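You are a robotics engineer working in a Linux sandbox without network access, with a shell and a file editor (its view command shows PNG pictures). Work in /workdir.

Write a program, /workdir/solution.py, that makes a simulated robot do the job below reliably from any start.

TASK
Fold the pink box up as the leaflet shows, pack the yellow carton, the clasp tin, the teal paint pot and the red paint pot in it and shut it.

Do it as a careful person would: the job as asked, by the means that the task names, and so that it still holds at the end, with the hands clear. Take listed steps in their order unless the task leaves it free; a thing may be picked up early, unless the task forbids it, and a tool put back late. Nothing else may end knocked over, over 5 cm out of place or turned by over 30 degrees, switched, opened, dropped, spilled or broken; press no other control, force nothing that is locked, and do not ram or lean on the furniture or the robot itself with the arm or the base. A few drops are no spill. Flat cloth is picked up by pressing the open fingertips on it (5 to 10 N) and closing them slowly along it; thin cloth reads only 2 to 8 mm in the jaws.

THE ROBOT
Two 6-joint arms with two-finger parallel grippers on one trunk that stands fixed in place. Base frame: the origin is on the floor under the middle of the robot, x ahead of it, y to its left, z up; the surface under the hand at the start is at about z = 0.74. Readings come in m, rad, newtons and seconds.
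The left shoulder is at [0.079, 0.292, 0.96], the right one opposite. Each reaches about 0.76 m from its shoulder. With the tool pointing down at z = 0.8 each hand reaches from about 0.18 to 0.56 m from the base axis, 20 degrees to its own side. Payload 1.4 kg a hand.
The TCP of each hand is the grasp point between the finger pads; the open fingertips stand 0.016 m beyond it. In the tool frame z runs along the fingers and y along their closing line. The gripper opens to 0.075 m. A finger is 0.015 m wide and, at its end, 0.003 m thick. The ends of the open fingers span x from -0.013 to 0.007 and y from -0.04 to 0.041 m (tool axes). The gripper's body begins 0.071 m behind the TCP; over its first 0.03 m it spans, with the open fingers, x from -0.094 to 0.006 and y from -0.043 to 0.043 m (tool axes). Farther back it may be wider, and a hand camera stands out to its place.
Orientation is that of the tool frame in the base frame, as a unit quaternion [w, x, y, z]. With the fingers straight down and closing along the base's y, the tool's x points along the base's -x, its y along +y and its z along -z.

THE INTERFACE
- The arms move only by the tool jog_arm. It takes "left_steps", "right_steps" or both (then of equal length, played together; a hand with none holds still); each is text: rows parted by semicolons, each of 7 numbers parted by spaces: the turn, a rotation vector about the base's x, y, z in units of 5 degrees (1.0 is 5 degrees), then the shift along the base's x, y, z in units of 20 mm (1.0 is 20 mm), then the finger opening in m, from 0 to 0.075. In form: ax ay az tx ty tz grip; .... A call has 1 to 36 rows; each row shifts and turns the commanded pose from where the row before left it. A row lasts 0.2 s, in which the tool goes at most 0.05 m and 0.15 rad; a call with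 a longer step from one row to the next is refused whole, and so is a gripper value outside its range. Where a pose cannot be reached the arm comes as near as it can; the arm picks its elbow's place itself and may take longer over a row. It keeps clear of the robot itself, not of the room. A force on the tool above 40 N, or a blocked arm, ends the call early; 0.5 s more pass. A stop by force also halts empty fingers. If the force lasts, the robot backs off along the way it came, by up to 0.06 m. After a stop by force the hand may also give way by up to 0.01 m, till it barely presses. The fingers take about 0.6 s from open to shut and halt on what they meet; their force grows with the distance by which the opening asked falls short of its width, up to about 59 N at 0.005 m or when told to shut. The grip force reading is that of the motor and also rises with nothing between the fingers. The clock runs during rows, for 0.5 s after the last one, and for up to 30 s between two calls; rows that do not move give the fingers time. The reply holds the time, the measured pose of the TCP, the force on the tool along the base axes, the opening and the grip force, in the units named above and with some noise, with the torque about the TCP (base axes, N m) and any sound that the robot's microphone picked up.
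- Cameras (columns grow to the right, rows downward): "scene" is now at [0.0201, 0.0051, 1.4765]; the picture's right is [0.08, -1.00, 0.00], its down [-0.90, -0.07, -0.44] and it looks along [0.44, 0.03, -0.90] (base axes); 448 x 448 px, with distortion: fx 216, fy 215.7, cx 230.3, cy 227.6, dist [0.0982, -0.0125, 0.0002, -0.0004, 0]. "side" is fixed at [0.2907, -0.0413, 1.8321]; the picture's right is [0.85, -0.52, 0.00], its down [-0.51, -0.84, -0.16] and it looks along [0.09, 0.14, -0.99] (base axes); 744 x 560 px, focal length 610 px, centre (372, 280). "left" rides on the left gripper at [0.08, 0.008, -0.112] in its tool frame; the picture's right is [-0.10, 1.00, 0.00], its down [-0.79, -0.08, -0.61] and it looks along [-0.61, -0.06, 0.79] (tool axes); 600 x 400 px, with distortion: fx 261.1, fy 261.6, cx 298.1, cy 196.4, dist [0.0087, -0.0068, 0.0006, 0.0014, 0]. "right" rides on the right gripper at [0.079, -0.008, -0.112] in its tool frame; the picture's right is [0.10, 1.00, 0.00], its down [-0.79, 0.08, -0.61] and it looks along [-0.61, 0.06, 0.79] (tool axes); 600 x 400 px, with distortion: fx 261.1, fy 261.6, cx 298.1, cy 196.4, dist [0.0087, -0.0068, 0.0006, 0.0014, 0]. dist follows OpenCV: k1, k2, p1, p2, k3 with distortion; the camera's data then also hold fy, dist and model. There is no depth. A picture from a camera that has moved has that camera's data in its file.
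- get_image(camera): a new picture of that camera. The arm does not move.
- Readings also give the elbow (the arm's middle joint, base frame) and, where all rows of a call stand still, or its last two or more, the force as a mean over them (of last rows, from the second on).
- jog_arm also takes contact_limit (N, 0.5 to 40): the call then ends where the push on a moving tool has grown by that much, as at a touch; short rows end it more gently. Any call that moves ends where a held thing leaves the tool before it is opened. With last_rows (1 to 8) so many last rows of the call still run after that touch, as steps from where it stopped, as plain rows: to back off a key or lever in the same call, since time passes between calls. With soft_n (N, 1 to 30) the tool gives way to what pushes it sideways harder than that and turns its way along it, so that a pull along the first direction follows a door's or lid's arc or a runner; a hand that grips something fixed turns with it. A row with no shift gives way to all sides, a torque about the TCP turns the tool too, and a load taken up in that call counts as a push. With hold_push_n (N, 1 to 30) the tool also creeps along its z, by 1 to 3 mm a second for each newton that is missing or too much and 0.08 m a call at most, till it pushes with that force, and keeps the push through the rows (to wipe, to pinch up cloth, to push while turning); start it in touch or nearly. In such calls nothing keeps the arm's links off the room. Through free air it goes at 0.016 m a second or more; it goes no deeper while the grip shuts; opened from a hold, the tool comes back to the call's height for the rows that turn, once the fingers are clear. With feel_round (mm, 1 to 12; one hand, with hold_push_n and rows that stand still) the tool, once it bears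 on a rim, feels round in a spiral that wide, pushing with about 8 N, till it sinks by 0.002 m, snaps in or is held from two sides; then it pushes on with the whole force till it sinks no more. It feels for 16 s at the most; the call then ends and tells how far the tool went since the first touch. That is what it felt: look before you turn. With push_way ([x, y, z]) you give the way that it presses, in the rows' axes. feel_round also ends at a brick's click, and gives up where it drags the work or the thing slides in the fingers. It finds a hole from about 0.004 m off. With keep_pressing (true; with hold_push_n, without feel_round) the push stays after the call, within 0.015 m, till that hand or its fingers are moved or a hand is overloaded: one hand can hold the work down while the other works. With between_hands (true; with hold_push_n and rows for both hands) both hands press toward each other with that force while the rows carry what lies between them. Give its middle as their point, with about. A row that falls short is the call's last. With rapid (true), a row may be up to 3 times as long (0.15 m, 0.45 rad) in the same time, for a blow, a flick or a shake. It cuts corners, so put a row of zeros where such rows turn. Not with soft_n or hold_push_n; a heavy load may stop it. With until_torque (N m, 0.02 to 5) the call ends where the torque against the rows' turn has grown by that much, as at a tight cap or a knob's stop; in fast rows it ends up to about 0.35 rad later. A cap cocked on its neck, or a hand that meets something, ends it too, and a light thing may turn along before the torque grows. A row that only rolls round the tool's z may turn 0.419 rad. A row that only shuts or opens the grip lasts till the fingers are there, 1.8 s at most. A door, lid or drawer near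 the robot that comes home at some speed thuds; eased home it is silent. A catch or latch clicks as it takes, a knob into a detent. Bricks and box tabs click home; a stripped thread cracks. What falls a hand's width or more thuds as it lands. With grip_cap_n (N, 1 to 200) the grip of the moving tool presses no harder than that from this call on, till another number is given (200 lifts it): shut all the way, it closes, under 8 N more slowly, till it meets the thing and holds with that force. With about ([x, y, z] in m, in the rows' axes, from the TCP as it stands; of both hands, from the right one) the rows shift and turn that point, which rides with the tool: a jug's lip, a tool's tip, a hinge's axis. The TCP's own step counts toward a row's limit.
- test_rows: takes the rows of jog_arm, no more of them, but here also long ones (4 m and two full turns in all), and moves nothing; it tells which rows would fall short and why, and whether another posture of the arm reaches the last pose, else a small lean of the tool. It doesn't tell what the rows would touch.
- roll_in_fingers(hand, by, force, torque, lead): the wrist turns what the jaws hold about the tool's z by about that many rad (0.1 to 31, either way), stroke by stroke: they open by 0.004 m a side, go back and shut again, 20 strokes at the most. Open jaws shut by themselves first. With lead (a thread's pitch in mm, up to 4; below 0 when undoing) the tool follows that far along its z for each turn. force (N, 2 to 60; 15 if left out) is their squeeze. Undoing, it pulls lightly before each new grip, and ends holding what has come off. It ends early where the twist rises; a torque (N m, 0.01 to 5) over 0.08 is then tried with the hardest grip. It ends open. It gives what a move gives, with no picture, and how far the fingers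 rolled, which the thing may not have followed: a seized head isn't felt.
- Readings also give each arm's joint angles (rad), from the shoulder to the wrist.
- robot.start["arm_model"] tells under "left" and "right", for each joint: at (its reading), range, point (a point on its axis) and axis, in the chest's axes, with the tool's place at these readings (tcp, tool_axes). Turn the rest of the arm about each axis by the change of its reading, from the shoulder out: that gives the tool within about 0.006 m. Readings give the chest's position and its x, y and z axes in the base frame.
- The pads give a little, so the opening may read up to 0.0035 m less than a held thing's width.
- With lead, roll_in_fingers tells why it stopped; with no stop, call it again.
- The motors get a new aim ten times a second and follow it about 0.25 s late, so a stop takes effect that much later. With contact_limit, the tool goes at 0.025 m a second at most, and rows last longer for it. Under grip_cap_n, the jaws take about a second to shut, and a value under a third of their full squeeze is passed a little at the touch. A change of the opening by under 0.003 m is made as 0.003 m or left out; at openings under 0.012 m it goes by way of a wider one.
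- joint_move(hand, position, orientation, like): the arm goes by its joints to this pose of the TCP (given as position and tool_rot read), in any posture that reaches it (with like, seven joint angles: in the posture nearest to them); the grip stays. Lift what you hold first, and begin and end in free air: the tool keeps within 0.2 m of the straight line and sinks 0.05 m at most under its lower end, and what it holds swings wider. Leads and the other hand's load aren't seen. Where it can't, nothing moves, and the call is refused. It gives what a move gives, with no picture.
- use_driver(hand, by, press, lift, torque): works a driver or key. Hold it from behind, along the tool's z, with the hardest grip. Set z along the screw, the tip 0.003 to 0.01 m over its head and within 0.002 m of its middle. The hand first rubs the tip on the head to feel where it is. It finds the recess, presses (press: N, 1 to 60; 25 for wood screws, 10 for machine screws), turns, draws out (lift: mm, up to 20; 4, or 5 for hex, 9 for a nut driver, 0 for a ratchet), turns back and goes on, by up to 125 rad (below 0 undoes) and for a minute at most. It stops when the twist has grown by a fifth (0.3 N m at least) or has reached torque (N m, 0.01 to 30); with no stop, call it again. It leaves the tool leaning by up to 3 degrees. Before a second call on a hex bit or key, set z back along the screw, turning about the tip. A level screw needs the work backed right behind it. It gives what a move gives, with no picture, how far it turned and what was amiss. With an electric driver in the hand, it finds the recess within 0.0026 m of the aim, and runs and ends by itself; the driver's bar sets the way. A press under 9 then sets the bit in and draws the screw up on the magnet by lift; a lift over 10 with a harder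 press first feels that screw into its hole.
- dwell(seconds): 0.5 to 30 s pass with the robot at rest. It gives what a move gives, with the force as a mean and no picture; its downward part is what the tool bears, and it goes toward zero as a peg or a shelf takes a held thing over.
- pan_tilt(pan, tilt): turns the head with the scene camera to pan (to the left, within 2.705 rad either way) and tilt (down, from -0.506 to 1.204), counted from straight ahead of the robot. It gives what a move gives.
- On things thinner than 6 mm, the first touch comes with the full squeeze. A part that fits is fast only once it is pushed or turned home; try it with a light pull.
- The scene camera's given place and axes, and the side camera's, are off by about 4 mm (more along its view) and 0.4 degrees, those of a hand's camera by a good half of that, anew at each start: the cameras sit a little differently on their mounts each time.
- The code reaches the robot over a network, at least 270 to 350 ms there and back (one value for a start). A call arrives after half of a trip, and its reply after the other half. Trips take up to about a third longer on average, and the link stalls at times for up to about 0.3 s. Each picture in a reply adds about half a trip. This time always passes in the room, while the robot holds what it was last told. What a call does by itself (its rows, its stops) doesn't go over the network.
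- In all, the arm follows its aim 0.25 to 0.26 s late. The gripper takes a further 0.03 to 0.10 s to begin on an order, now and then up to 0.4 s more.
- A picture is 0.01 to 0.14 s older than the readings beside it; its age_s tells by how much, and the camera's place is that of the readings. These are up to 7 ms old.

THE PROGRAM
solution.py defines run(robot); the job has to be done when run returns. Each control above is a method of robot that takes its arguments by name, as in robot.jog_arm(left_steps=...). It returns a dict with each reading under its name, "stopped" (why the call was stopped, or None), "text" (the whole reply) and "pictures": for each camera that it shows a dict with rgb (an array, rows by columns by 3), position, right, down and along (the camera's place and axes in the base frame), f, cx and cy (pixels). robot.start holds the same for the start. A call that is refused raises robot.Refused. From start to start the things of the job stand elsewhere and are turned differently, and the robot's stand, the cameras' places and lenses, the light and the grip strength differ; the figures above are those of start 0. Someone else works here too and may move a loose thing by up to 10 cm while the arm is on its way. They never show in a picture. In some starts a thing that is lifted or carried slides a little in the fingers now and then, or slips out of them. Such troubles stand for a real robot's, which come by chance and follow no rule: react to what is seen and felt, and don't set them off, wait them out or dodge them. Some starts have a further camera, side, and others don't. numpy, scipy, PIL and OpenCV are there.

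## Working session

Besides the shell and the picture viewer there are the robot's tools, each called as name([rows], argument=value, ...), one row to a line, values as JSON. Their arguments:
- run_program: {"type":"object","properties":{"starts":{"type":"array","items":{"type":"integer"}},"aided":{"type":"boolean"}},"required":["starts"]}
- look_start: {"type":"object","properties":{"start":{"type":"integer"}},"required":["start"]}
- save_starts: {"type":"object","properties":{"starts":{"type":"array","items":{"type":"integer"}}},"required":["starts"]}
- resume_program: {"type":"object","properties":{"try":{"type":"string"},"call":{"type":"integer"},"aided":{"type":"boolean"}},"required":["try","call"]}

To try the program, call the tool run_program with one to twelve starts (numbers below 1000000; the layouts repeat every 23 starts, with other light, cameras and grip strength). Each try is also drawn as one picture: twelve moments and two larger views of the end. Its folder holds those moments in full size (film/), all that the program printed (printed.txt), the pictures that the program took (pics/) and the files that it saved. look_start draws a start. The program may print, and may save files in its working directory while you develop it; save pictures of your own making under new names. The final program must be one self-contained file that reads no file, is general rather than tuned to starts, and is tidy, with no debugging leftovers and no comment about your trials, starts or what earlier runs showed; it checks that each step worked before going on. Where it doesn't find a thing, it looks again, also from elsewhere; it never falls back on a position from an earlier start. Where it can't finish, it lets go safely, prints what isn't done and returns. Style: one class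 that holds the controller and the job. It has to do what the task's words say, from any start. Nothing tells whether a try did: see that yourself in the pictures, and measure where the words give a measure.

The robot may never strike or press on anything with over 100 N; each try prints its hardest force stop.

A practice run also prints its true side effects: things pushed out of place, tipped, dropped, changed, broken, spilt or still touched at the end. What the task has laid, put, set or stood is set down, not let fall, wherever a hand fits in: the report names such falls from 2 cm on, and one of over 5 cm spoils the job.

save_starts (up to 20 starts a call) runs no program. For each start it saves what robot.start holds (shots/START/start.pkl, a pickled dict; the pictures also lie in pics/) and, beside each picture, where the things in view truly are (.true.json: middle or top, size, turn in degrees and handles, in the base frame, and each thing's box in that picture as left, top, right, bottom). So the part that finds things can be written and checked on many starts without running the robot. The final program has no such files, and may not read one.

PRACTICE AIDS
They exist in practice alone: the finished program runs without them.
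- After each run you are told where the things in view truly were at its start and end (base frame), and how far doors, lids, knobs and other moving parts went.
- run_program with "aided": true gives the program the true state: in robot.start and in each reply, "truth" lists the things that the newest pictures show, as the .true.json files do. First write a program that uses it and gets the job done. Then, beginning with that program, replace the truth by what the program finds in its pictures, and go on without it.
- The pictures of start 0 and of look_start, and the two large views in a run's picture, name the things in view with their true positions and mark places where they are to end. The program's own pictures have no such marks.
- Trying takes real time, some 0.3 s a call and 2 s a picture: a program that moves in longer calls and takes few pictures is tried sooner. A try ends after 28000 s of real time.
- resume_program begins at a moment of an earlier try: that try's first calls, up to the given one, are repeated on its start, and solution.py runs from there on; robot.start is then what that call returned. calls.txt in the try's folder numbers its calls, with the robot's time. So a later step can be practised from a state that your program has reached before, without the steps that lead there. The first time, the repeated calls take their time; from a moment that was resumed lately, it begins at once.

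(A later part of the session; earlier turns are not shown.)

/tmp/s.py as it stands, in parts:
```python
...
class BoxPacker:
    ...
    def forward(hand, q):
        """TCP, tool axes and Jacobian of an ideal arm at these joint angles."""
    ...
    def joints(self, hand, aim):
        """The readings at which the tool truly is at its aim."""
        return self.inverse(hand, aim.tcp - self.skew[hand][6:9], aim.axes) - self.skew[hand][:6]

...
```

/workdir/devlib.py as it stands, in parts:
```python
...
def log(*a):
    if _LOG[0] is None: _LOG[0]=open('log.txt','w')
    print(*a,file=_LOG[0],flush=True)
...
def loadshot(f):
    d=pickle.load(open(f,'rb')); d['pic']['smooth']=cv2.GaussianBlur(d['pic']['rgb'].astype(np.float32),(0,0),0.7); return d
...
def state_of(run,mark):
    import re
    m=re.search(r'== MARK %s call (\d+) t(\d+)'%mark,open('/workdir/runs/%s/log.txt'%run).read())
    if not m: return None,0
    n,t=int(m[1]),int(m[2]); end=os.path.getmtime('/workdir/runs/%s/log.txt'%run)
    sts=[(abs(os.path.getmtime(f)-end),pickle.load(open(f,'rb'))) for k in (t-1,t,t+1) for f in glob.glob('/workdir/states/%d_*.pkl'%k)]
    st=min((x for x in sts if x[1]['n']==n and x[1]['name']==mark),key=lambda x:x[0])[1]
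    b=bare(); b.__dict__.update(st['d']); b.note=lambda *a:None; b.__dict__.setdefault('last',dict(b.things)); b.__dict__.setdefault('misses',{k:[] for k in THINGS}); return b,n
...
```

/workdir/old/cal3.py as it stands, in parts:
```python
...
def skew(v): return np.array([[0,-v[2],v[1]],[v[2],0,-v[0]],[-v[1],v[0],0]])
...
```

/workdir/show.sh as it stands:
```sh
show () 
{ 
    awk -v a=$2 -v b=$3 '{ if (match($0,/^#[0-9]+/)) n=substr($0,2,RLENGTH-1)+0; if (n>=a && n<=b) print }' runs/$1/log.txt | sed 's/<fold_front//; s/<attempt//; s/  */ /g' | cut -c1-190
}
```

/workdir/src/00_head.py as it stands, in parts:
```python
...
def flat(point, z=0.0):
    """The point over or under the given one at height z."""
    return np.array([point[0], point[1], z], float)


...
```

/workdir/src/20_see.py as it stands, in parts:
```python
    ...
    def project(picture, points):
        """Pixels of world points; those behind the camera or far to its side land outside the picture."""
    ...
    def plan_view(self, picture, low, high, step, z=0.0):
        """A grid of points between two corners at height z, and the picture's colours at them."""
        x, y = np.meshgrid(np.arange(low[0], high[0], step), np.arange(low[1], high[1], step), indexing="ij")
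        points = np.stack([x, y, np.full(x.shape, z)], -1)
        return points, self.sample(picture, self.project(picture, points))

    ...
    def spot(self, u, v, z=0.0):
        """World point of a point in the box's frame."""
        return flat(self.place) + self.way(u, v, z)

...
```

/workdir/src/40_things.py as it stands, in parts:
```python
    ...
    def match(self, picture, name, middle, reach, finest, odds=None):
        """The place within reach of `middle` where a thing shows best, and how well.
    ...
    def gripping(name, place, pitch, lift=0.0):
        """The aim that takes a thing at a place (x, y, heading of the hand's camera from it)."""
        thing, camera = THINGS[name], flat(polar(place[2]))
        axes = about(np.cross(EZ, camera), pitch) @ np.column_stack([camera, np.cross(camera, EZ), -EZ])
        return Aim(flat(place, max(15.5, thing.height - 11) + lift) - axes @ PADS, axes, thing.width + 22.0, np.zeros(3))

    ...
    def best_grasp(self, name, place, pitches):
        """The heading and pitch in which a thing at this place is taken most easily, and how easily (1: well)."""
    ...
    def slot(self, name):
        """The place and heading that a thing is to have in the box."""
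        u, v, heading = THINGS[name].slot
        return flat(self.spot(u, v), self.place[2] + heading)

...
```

```bash
cd /workdir && . ./show.sh; grep "LOOK" runs/083_start109/log.txt | sed -n 2,9p | cut -c1-150;  show 083_start109 194 250 | cut -c1-165 | grep -v "release\|settle"
```

```text
   LOOK #114 share 0.93 [377.2 -43.8 -88.6] err [-2.8 -0.8  0.4] LS 27/21 RS 16/13
   LOOK #141 share 0.90 [376.4 -43.1 -88.7] err [-3.6 -2.1  0.3] LS 80/81 RS 72/71
   LOOK #193 share 0.79 [376.4 -44.1 -88.3] err [-3.6 -4.1  0.7] RFE 80/79 RBE 87/87 LFE 79/78 LBE 85/87
   LOOK #207 share 0.89 [412.9 -33.4 -44.3] err [-4.1 -1.4  0.7] 
   LOOK #267 share 0.72 [406.2 -33.8 -46.2] err [-4.8  4.2 -1.2] FW 49/52
   LOOK #267 share 0.63 [406.2 -33.6 -46.2] err [-4.8  4.4 -1.2] FW 50/52
   LOOK #281 share 0.81 [412.3 -34.1 -44.2] err [-4.7 -0.1  0.8] 
   LOOK #328 share 0.95 [355.7 -33.5 -89.4] err [-3.3 -0.5  0.6] BW 16/16
#195 t373 travel<grasp_side r tip [86.5 20.8 16.4] err [0. 0.8 2.4] F [0 0 3] w44 | 380 -40 1 y-89 t0
#197 t378 grasp_side r tip [85.2 19.2 13.5] err [-1.3 -0.8 -0.5] F [-1 2 2] w2 RS=90 | 378 -43 2 y-88 t0
#201 t384 travel<park<grasp_side r tip [ 232.9 -129.4 266.6] err [ 0.5 -1.7 1.6] F [-1 1 3] w44 | 378 -43 1 y-88 t0
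#202 t388 travel<grasp_side l tip [-86.1 19. 13. ] err [ 0.4 -1.1 -1. ] F [-4 -7 1] w44 | 378 -43 1 y-88 t0
#204 t393 grasp_side l tip [-86.6 19. 13.9] err [-0.1 -0.9 -0.1] F [ 0 -1 0] w2 LS=90 | 378 -43 2 y-88 t0
#205 t395 carry l tip [-84.6 -7.7 13.3] err [ 0. -0.6 -0.7] F [3 4 0] w2 | 417 -32 2 y-45 t0
#206 t398 travel<glance r tip [ 13. -33.4 137.9] err [-0.9 0. 2. ] F [-1 -2 -1] w0 | 417 -32 2 y-45 t0
 LOOK #207 share 0.89 [412.9 -33.4 -44.3] err [-4.1 -1.4 0.7] 
#208 t404 travel<roll_front r tip [ 21. -177.6 14. ] err [-1. 1.4 1.9] F [ 0 -1 3] w0 | 417 -32 2 y-45 t0
#210 t408 roll_front l tip [-85.4 19.8 75.2] err [-1.1 -0.8 -0.8] F [-1 0 -3] w2 LS=72 | 413 -29 37 y-45 t18
#211 t410 roll_front r tip [ 25.2 -159.6 7.6] err [3.1 3.2 1.5] F [-1 -2 3] w0 | 416 -25 37 y-44 t19
#212 t412 roll_front r tip [ 27.2 -151. 34.1] err [4.9 1.9 1.3] F [ 2 2 -4] w0 l tip [-88.6 22.6 10.8] err [-4. 1.8 -3.2] F [-1 0 13] w2 LS=89 FW=16 WT=12 IW=10 | 41
#213 t414 roll_front r tip [ 28.2 -143.8 47.9] err [ 3.8 -1.7 -0.6] F [ 2 0 -6] w0 LFE=79 FW=23 WT=14 | 417 -29 1 y-45 t0
#214 t415 roll_front r tip [ 30.2 -132.2 59.9] err [ 1.8 -2.2 -1. ] F [-1 -4 -2] w9 LFE=86 FW=35 WT=16 | 418 -29 1 y-45 t0
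#215 t417 roll_front r tip [ 33.6 -116.7 67.4] err [ 0.4 -0.4 0.1] F [-2 -6 2] w21 LFE=88 FW=53 WT=12 IW=7 | 419 -29 1 y-44 t0
#216 t418 roll_front r tip [ 37.7 -100.2 69.5] err [-0.8 0.9 1.2] F [-2 -5 1] w34 RFE=81 FW=69 | 420 -28 1 y-44 t0
#217 t419 roll_front r tip [ 41.5 -84.3 71. ] err [-1.3 0.3 1.4] F [-2 -5 1] w34 RS=69 LFE=89 RFE=86 FW=81 WT=10 | 420 -28 1 y-44 t0
#218 t420 roll_front r tip [ 45.9 -67.9 70. ] err [0. 1.1 0.6] F [-1 -6 2] w37 RFE=94 FW=91 WT=13 | 420 -28 1 y-44 t0
#219 t422 roll_front r tip [ 45.9 -53.5 57.8] err [-0.1 1.7 1.2] F [ 0 -6 4] w44 RFE=103 WT=36 IW=14 | 420 -28 1 y-43 t0
#220 t423 roll_front r tip [ 45.7 -47.2 42.8] err [-0.1 5.4 4.1] F [-2 -5 6] w50 RS=78 RFE=115 WT=62 | 421 -28 1 y-43 t0
#221 t424 roll_front r tip [ 45.2 -47.2 32.7] err [-0.5 6.6 7.5] F [ 1 -11 25] w41 RS=92 LFE=93 RFE=118 WT=84 | 421 -28 1 y-43 t0
 >> #222 stopped in row 2 (right hand): the force on the tool passed its limit at 46 N (the readings are from after the stop); the commanded pose is now the measured
#223 t426 move l tip [-86. 23.7 10.8] err [-1.5 2.9 -3.2] F [ 1 3 12] w2 LFE=97 | 422 -27 1 y-43 t0
#223 t426 roll_front STOP r tip [ 45.6 -45. 37.1] err [0. 1.3 0.3] F [ 1 -7 17] w37 | 422 -27 1 y-43 t0
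 >> #224 stopped in row 4 (right hand): the force on the tool passed its limit at 51 N (the readings are from after the stop); the commanded pose is now the measured
#225 t429 move l tip [-86.2 24.1 10.4] err [-1.6 3.1 -3.6] F [-4 2 12] w2 RFE=116 | 422 -27 1 y-43 t0
#225 t429 roll_front STOP r tip [ 45.6 -44. 38.5] err [ 0.1 0.3 -0. ] F [ 1 -4 19] w34 | 422 -27 1 y-43 t0
 >> #226 stopped in row 4 (right hand): the force on the tool passed its limit at 52 N (the readings are from after the stop); the commanded pose is now the measured
#227 t432 move l tip [-86. 23.8 10.4] err [-1.5 2.8 -3.6] F [ 1 4 13] w2 IW=15 | 422 -27 1 y-43 t0
#227 t432 roll_front STOP r tip [ 46. -43.9 39.3] err [0.2 4.3 0.4] F [-1 -5 18] w33 | 422 -27 1 y-43 t0
 >> #228 stopped in row 5 (right hand): the force on the tool passed its limit at 47 N (the readings are from after the stop); the commanded pose is now the measured
#229 t435 move l tip [-86.1 24.5 10.6] err [-1.5 3.5 -3.4] F [-4 -1 12] w2 LFE=93 RFE=114 | 422 -27 1 y-43 t0
#229 t435 latch STOP r tip [ 45.3 -45.3 40.5] err [0.2 0.5 0.1] F [ 2 -5 16] w32 | 422 -27 1 y-43 t0
 >> #230 stopped in row 1 (right hand): the force on the tool passed its limit at 49 N (the readings are from after the stop); the commanded pose is now the measured
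#231 t438 move l tip [-86.5 24. 10.5] err [-2.1 3. -3.5] F [ 1 2 14] w2 LFE=90 RFE=110 WT=86 | 422 -27 1 y-43 t0
#231 t438 latch STOP r tip [ 44.6 -45.9 41.2] err [0.2 0.4 0.1] F [ 2 0 12] w31 | 422 -27 1 y-43 t0
#235 t443 travel<press<latch l tip [-68. -61.5 57.6] err [-0.1 -0.5 -0.4] F [-2 1 2] w0 | 422 -26 1 y-43 t0
#236 t445 press<latch l tip [-70.8 -60.7 44.9] err [-2.7 0.1 -3.1] F [-4 1 24] w0 RFE=109 | 422 -26 1 y-43 t0
 >> #237 stopped in row 1 (right hand): the force on the tool passed its limit at 45 N (the readings are from after the stop); the commanded pose is now the measured
#238 t447 move l tip [-72.5 -60.6 44. ] err [-4.3 0.4 -4. ] F [-2 -1 24] w0 RS=89 RFE=91 WT=80 IW=44 | 422 -26 1 y-43 t0
#238 t447 latch STOP r tip [ 44. -50. 38.] err [-0.1 2.8 -2. ] F [1 0 5] w24 | 422 -26 1 y-43 t0
#239 t449 latch r tip [ 43.7 -52.7 18.2] err [-1.9 7.8 7. ] F [ 1 -1 23] w19 WT=96 IW=60 | 422 -26 1 y-43 t0
#240 t451 let_go<latch l tip [-71.1 -61. 89.2] err [-2.9 -0. -3.8] F [-4 0 -1] w0 | 422 -26 1 y-43 t0
#241 t452 travel<press<latch l tip [-69.8 -55.5 56. ] err [-1.6 0.4 -2. ] F [-1 -1 2] w0 | 422 -26 1 y-43 t0
#244 t456 press<latch l tip [-73.9 -55. 43.7] err [-5.6 0.9 -4.2] F [-3 1 25] w0 | 422 -26 1 y-43 t0
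#245 t457 latch r tip [ 43.4 -55.1 17.9] err [-2.4 10.3 6.8] F [ 3 0 22] w18 FW=89 WT=94 IW=66 | 422 -26 1 y-43 t0
#246 t459 latch r tip [ 43.4 -53.2 18.5] err [-2. 7.3 7.3] F [ 3 -3 21] w18 | 422 -26 1 y-43 t0
#247 t460 let_go<latch l tip [-70.2 -56.6 91.5] err [-2.2 -0.5 -1.4] F [-1 -1 -2] w0 | 422 -26 1 y-43 t0
#248 t462 travel<press<latch l tip [-70.9 -64.5 55.5] err [-2.7 1.4 -2.5] F [-1 0 3] w0 | 422 -26 1 y-43 t0
```

```bash
cd /workdir && cat > t_g.py <<'EOF'
from devlib import *
def show(b,name,place,pitches,lifts):
    h,p,e=b.best_grasp(name,place,pitches); hand=THINGS[name].hand
    print(name,'heading',h,'pitch',p,'ease %.2f'%e,'skew',b.skew[hand][:9]*np.r_[[57.3]*6,1,1,1])
    for l in lifts:
        a=b.gripping(name,(*place[:2],h),p,l)
        q=b.joints(hand,a); tcp,axes,_=b.forward(hand,q)
        corners = GRIPPER + (0, a.grip / 2, FINGER_END); C=np.vstack([corners, corners * (1, -1, 1)])
        for tag,(t,ax) in (('true',(a.tcp,a.axes)),('read',(tcp,axes))):
            P=t+C@ax.T
            g1=P[:,0]-TRUNK_FRONT+3*(P[:,2]-TRUNK_TOP).clip(0); g2=np.hypot(P[:,0]-60,np.abs(P[:,1])-300)-SHOULDER_RADIUS
            print('  lift',l,tag,'trunk %.0f'%g1.min(),P[g1.argmin()],'shoulder %.0f'%g2.min(),P[g2.argmin()],'q',np.round(q,2))
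b,_=state_of('083_start104','survey'); b.things['yellow carton']=np.array([268,-169,0.])
show(b,'yellow carton',np.array([268,-169,0.]),ALL_PITCHES,(45,8,0))
b,_=state_of('083_start102','fold_flap'); b.things['teal paint pot']=np.array([209.5,247.5,0.])
show(b,'teal paint pot',np.array([209.5,247.5,0.]),ALL_PITCHES,(60,45,0))
show(b,'teal paint pot',np.array([203.5,247.5,0.]),ALL_PITCHES,(60,))
print(b.last)
EOF
python t_g.py; grep -h "meet the robot's body" runs/0[5678]*/log.txt | wc -l; grep -l "meet the robot's body" runs/0[5678]*/log.txt; sed -n 1,60p t_col.py | head -50
```

```text
yellow carton heading -180.0 pitch 8 ease 0.32 skew [ 0.5  0.1  0.4  1.3  1.2 -0.5  7.   3.9  0.2]
  lift 45 true trunk 95 [ 251.7 -101.   111.7] shoulder 59 [ 142.  -194.   181.1] q [0.5 0.1 2.4 0.5 1.6 0.5]
  lift 45 read trunk 93 [ 250.  -235.9  110.7] shoulder 58 [ 139.6 -193.8  179.8] q [0.5 0.1 2.4 0.5 1.6 0.5]
  lift 8 true trunk 27 [ 167.3 -144.   129.5] shoulder 59 [ 142.  -194.   144.1] q [0.5 0.3 2.5 0.3 1.6 0.5]
  lift 8 read trunk 21 [ 165.4 -193.5  128.3] shoulder 58 [ 139.9 -193.7  142.5] q [0.5 0.3 2.5 0.3 1.6 0.5]
  lift 0 true trunk 10 [ 167.3 -144.   121.5] shoulder 59 [ 142.  -194.   136.1] q [0.5 0.3 2.5 0.2 1.6 0.5]
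  lift 0 read trunk 8 [ 165.5 -193.5  120.3] shoulder 58 [ 140.  -193.7  134.5] q [0.5 0.3 2.5 0.2 1.6 0.5]
teal paint pot heading 150.0 pitch -16 ease 1.00 skew [ 0.4  0.4 -0.6  7.2  2.7  0.6 30.3 -7.4 -8.9]
  lift 60 true trunk 27 [183.5 226.7  75.1] shoulder 15 [143.3 264.9 242.5] q [ 0.4  0.1  2.5  0.8  1.6 -0.1]
  lift 60 read trunk 18 [175.1 216.4  71.6] shoulder -8 [119.5 269.7 230.2] q [ 0.4  0.1  2.5  0.8  1.6 -0.1]
  lift 45 true trunk 27 [183.5 226.7  60.1] shoulder 15 [143.3 264.9 227.5] q [ 0.4  0.1  2.5  0.7  1.6 -0.1]
  lift 45 read trunk 13 [170.3 187.1 118.9] shoulder -8 [119.5 269.7 215.3] q [ 0.4  0.1  2.5  0.7  1.6 -0.1]
  lift 0 true trunk 27 [183.5 226.7  15.1] shoulder 15 [143.3 264.9 182.5] q [ 0.4  0.3  2.5  0.5  1.6 -0.1]
  lift 0 read trunk 13 [170.3 187.1  74.3] shoulder -8 [119.5 269.7 170.7] q [ 0.4  0.3  2.5  0.5  1.6 -0.1]
teal paint pot heading -150.0 pitch -8 ease 0.98 skew [ 0.4  0.4 -0.6  7.2  2.7  0.6 30.3 -7.4 -8.9]
  lift 60 true trunk 21 [178.1 279.  101.1] shoulder 25 [118.4 219.1 231.7] q [ 0.1 -0.2  2.6  0.7  1.4  0.6]
  lift 60 read trunk 16 [172.8 278.7 100.1] shoulder 8 [ 97.6 226.2 225.8] q [ 0.1 -0.2  2.6  0.7  1.4  0.6]
{'yellow carton': array([ 558., -260., -180.]), 'red paint pot': array([324.5, 335.5,   0. ]), 'teal paint pot': array([215.5, 247. ,   0. ]), 'clasp tin': array([ 330., -248., -165.])}
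52
runs/053_start33/log.txt
runs/053_start39/log.txt
runs/060_start50/log.txt
runs/060_start60/log.txt
runs/060_start62/log.txt
runs/065_start68/log.txt
runs/068_start85/log.txt
runs/077_start96/log.txt
runs/083_start102/log.txt
runs/083_start104/log.txt
from devlib import *
np.set_printoptions(precision=2,suppress=True,linewidth=220)
b=bare()
def col(pic,c,h,r):
    ring=polar(np.arange(0,360,20)).T
    f=lambda rr,z:np.log(b.sample(pic,b.project(pic,np.c_[c+ring*rr,np.full(18,z)][None]))+8)[0]
    return np.median(f(r-5,h),0)-np.median(f(r+32,0),0)
for r in sorted(glob.glob('runs/047_*')):
    d=loadshot(sorted(glob.glob(r+'/shot_*.pkl'))[0]); T=loadshot(sorted(glob.glob(r+'/shot_*.pkl'))[-1])['T']; o=r[-2:]
    b.place=np.array([400,0,0.]); b.find_box(d['pic']); off=b.place[:2]-np.array(d['T']['pink box']['centre'][:2])*1e3
    for k,h,rr in [('teal paint pot',32,14),('green clay dish',22,26),('red paint pot',32,14),('pink clay dish',22,26),('yellow carton',26,24),('clasp tin',22,22)]:
        t=d['T'].get(k) or T.get(k)
        o+=' %s'%k[:3]+(' '.join('%5.2f'%x for x in col(d['pic'],np.array(t['centre'][:2])*1e3+off,h,rr)) if t else ' '*17)
    print(o)
```

```bash
cd /workdir && cat > t_show.py <<'EOF'
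from devlib import *
import re
from multiprocessing import Pool
def one(run):
    out=[]
    txt=open('runs/%s/log.txt'%run).read()
    m=re.search(r'MARK fold_flap call (\d+)',txt)
    if not m: return out
    b,n0=state_of(run,'fold_flap')
    pa=re.search(r'MARK pack_all call (\d+)',txt); npa=int(pa[1]) if pa else 9999
    for n,x,y,yaw in re.findall(r'LOOK #(\d+) share \S+ \[\s*(\S+)\s+(\S+)\s+(\S+?)\s*\]',txt):
        n=int(n)
        if n<n0: continue
        d=loadshot('runs/%s/shot_%03d.pkl'%(run,n)); b.place=np.array([x,y,yaw],float); b.folds=d['folds']
        b.things={k:b.slot(k) for k in THINGS}; box=np.array(d['T']['pink box']['centre'][:2])*1e3
        for k in THINGS:
            t=np.array(d['T'][k]['centre'][:2])*1e3-box+b.place[:2]
            present=np.linalg.norm(t-b.slot(k)[:2])<20
            p2={a:v for a,v in d['pic'].items() if a!='q'}
            out.append((run,n,k,'shut' if n>npa else 'in' if present else 'out',b.match(d['pic'],k,b.slot(k),13,1.3)[1],b.match(p2,k,b.slot(k),13,1.3)[1]))
    return out
runs=[r[5:] for r in sorted(glob.glob('runs/083_*')+glob.glob('runs/077_*')+glob.glob('runs/068_*'))]
with Pool(4) as p: R=sum(p.map(one,runs),[])
for k in THINGS:
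    for st in 'in','out','shut':
        for j in 4,5:
            v=np.array([r[j] for r in R if r[2]==k and r[3]==st])
            print(k[:6],st,len(v),'shape' if j==4 else 'tint ',' '.join('%.2f'%x for x in np.percentile(v,[0,3,50,97,100])),end='  |  ')
        print()
EOF
nproc; time python t_show.py
```

```text
2
yellow in 132 shape 0.33 0.36 0.48 0.76 0.81  |  yellow in 132 tint  0.21 0.27 0.47 0.76 0.81  |  
yellow out 36 shape 0.24 0.24 0.27 0.31 0.31  |  yellow out 36 tint  0.11 0.13 0.17 0.21 0.22  |  
yellow shut 66 shape 0.27 0.27 0.34 0.52 0.53  |  yellow shut 66 tint  0.14 0.15 0.21 0.52 0.53  |  
clasp  in 95 shape 0.47 0.48 0.57 0.71 0.73  |  clasp  in 95 tint  0.25 0.33 0.41 0.54 0.60  |  
clasp  out 73 shape 0.22 0.24 0.28 0.36 0.37  |  clasp  out 73 tint  0.00 0.08 0.10 0.15 0.19  |  
clasp  shut 66 shape 0.39 0.41 0.48 0.55 0.56  |  clasp  shut 66 tint  0.07 0.08 0.11 0.39 0.39  |  
teal p in 66 shape 0.23 0.70 0.75 0.80 0.81  |  teal p in 66 tint  0.08 0.70 0.75 0.80 0.81  |  
teal p out 102 shape 0.14 0.15 0.16 0.19 0.19  |  teal p out 102 tint  0.02 0.02 0.04 0.06 0.06  |  
teal p shut 66 shape 0.16 0.17 0.21 0.78 0.78  |  teal p shut 66 tint  0.02 0.03 0.04 0.78 0.78  |  
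red pa in 32 shape 0.33 0.33 0.39 0.58 0.61  |  red pa in 32 tint  0.25 0.26 0.39 0.58 0.61  |  
red pa out 136 shape 0.08 0.11 0.17 0.21 0.22  |  red pa out 136 tint  0.00 0.00 0.03 0.05 0.11  |  
red pa shut 66 shape 0.16 0.16 0.19 0.34 0.34  |  red pa shut 66 tint  0.00 0.00 0.03 0.22 0.22  |  
real	0m20.610s
user	0m37.353s
sys	0m2.839s
```

```bash
cd /workdir && cat > t_show2.py <<'EOF'
from devlib import *
import re
from multiprocessing import Pool
def one(run):
    out=[]
    txt=open('runs/%s/log.txt'%run).read()
    m=re.search(r'MARK fold_flap call (\d+)',txt)
    if not m: return out
    b,n0=state_of(run,'fold_flap')
    pa=re.search(r'MARK pack_all call (\d+)',txt); npa=int(pa[1]) if pa else 9999
    for n,x,y,yaw in re.findall(r'LOOK #(\d+) share \S+ \[\s*(\S+)\s+(\S+)\s+(\S+?)\s*\]',txt):
        n=int(n)
        if n<n0: continue
        d=loadshot('runs/%s/shot_%03d.pkl'%(run,n)); b.place=np.array([x,y,yaw],float); b.folds=d['folds']
        box=np.array(d['T']['pink box']['centre'][:2])*1e3
        def red(p,z):
            c=b.plan_view(d['pic'],p[:2]-10,p[:2]+10,2,z)[1]+8
            return np.median(np.log(c[...,0]/c[...,1]))
        ref=red(b.spot(0,95),5)
        for k in THINGS:
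            t=np.array(d['T'][k]['centre'][:2])*1e3-box+b.place[:2]
            present=np.linalg.norm(t-b.slot(k)[:2])<20
            st='in' if present else 'out'
            if n>npa: st='shut' if d['T']['lid']['now']>85 else 'ajar'
            r=red(b.slot(k),THINGS[k].height+2.5)
            out.append((run,n,k,st,r,r-ref,ref))
    return out
runs=[r[5:] for r in sorted(glob.glob('runs/083_*')+glob.glob('runs/077_*')+glob.glob('runs/068_*')+glob.glob('runs/065_*')+glob.glob('runs/060_*'))]
with Pool(2) as p: R=sum(p.map(one,runs),[])
for k in THINGS:
    for st in 'in','out','shut':
        for j in 4,5:
            v=np.array([r[j] for r in R if r[2]==k and r[3]==st])
            print(k[:6],st,len(v),'abs' if j==4 else 'rel',' '.join('%5.2f'%x for x in np.percentile(v,[0,3,50,97,100])),end='  |  ')
        print()
print(np.round(np.percentile([r[6] for r in R if r[3] in('in','out')],[0,3,50,97,100]),2).tolist())
EOF
time python t_show2.py
```

```text
yellow in 178 abs -0.05 -0.04  0.00  0.03  0.21  |  yellow in 178 rel -0.27 -0.24 -0.14 -0.01  0.15  |  
yellow out 48 abs  0.00  0.01  0.11  0.21  0.21  |  yellow out 48 rel -0.05 -0.04 -0.02 -0.00  0.02  |  
yellow shut 82 abs  0.03  0.04  0.16  0.29  0.29  |  yellow shut 82 rel  0.05  0.06  0.17  0.27  0.29  |  
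clasp  in 126 abs -0.13 -0.04  0.00  0.02  0.03  |  clasp  in 126 rel -0.27 -0.25 -0.14 -0.03 -0.00  |  
clasp  out 100 abs  0.00  0.06  0.18  0.29  0.31  |  clasp  out 100 rel -0.00  0.01  0.04  0.09  0.13  |  
clasp  shut 82 abs  0.17  0.17  0.31  0.41  0.42  |  clasp  shut 82 rel  0.16  0.18  0.32  0.38  0.40  |  
teal p in 86 abs -0.60 -0.60 -0.45 -0.31  0.13  |  teal p in 86 rel -0.84 -0.81 -0.59 -0.35  0.07  |  
teal p out 140 abs  0.00  0.12  0.22  0.32  0.32  |  teal p out 140 rel -0.00  0.04  0.07  0.16  0.20  |  
teal p shut 82 abs  0.05  0.06  0.15  0.27  0.28  |  teal p shut 82 rel  0.07  0.08  0.16  0.28  0.28  |  
red pa in 42 abs  0.33  0.46  0.68  0.82  0.83  |  red pa in 42 rel  0.29  0.33  0.52  0.69  0.75  |  
red pa out 184 abs  0.00  0.07  0.18  0.29  0.30  |  red pa out 184 rel -0.01 -0.00  0.04  0.09  0.29  |  
red pa shut 82 abs  0.04  0.06  0.19  0.30  0.32  |  red pa shut 82 rel  0.07  0.07  0.20  0.30  0.31  |  
[0.0, 0.01, 0.14, 0.25, 0.27]
real	0m1.348s
user	0m1.750s
sys	0m0.468s
```

```bash
cd /workdir && cat > t_show3.py <<'EOF'
from devlib import *
import re
ims=[]
for run in ['083_start98','083_start99','083_start105','083_start106','083_start109','083_start110','083_start111','083_start123','083_start124']:
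    txt=open('runs/%s/log.txt'%run).read()
    b,n0=state_of(run,'pack_all')
    d=loadshot('runs/%s/shot_%03d.pkl'%(run,n0-1)); b.things={k:b.slot(k) for k in THINGS}
    im=d['pic']['rgb'].copy(); sc=[]
    for k in THINGS:
        p,s=b.match(d['pic'],k,b.slot(k),13,1.3); sc.append(s)
        u=b.project(d['pic'],flat(p,THINGS[k].height)); cv2.circle(im,tuple(int(x) for x in u),2,(0,0,255),-1)
    c=b.project(d['pic'],b.spot(0,0,20)).astype(int); im=cv2.resize(im[max(c[1]-110,0):max(c[1]-110,0)+220,c[0]-130:c[0]+130],(400,340))
    cv2.putText(im,' '.join('%.2f'%s for s in sc),(5,20),0,0.7,(0,0,255),2); ims.append(im)
Image.fromarray(np.vstack([np.hstack(ims[i:i+3]) for i in (0,3)])).save('v/m.png')
EOF
python t_show3.py
```

```text
(no output)
```

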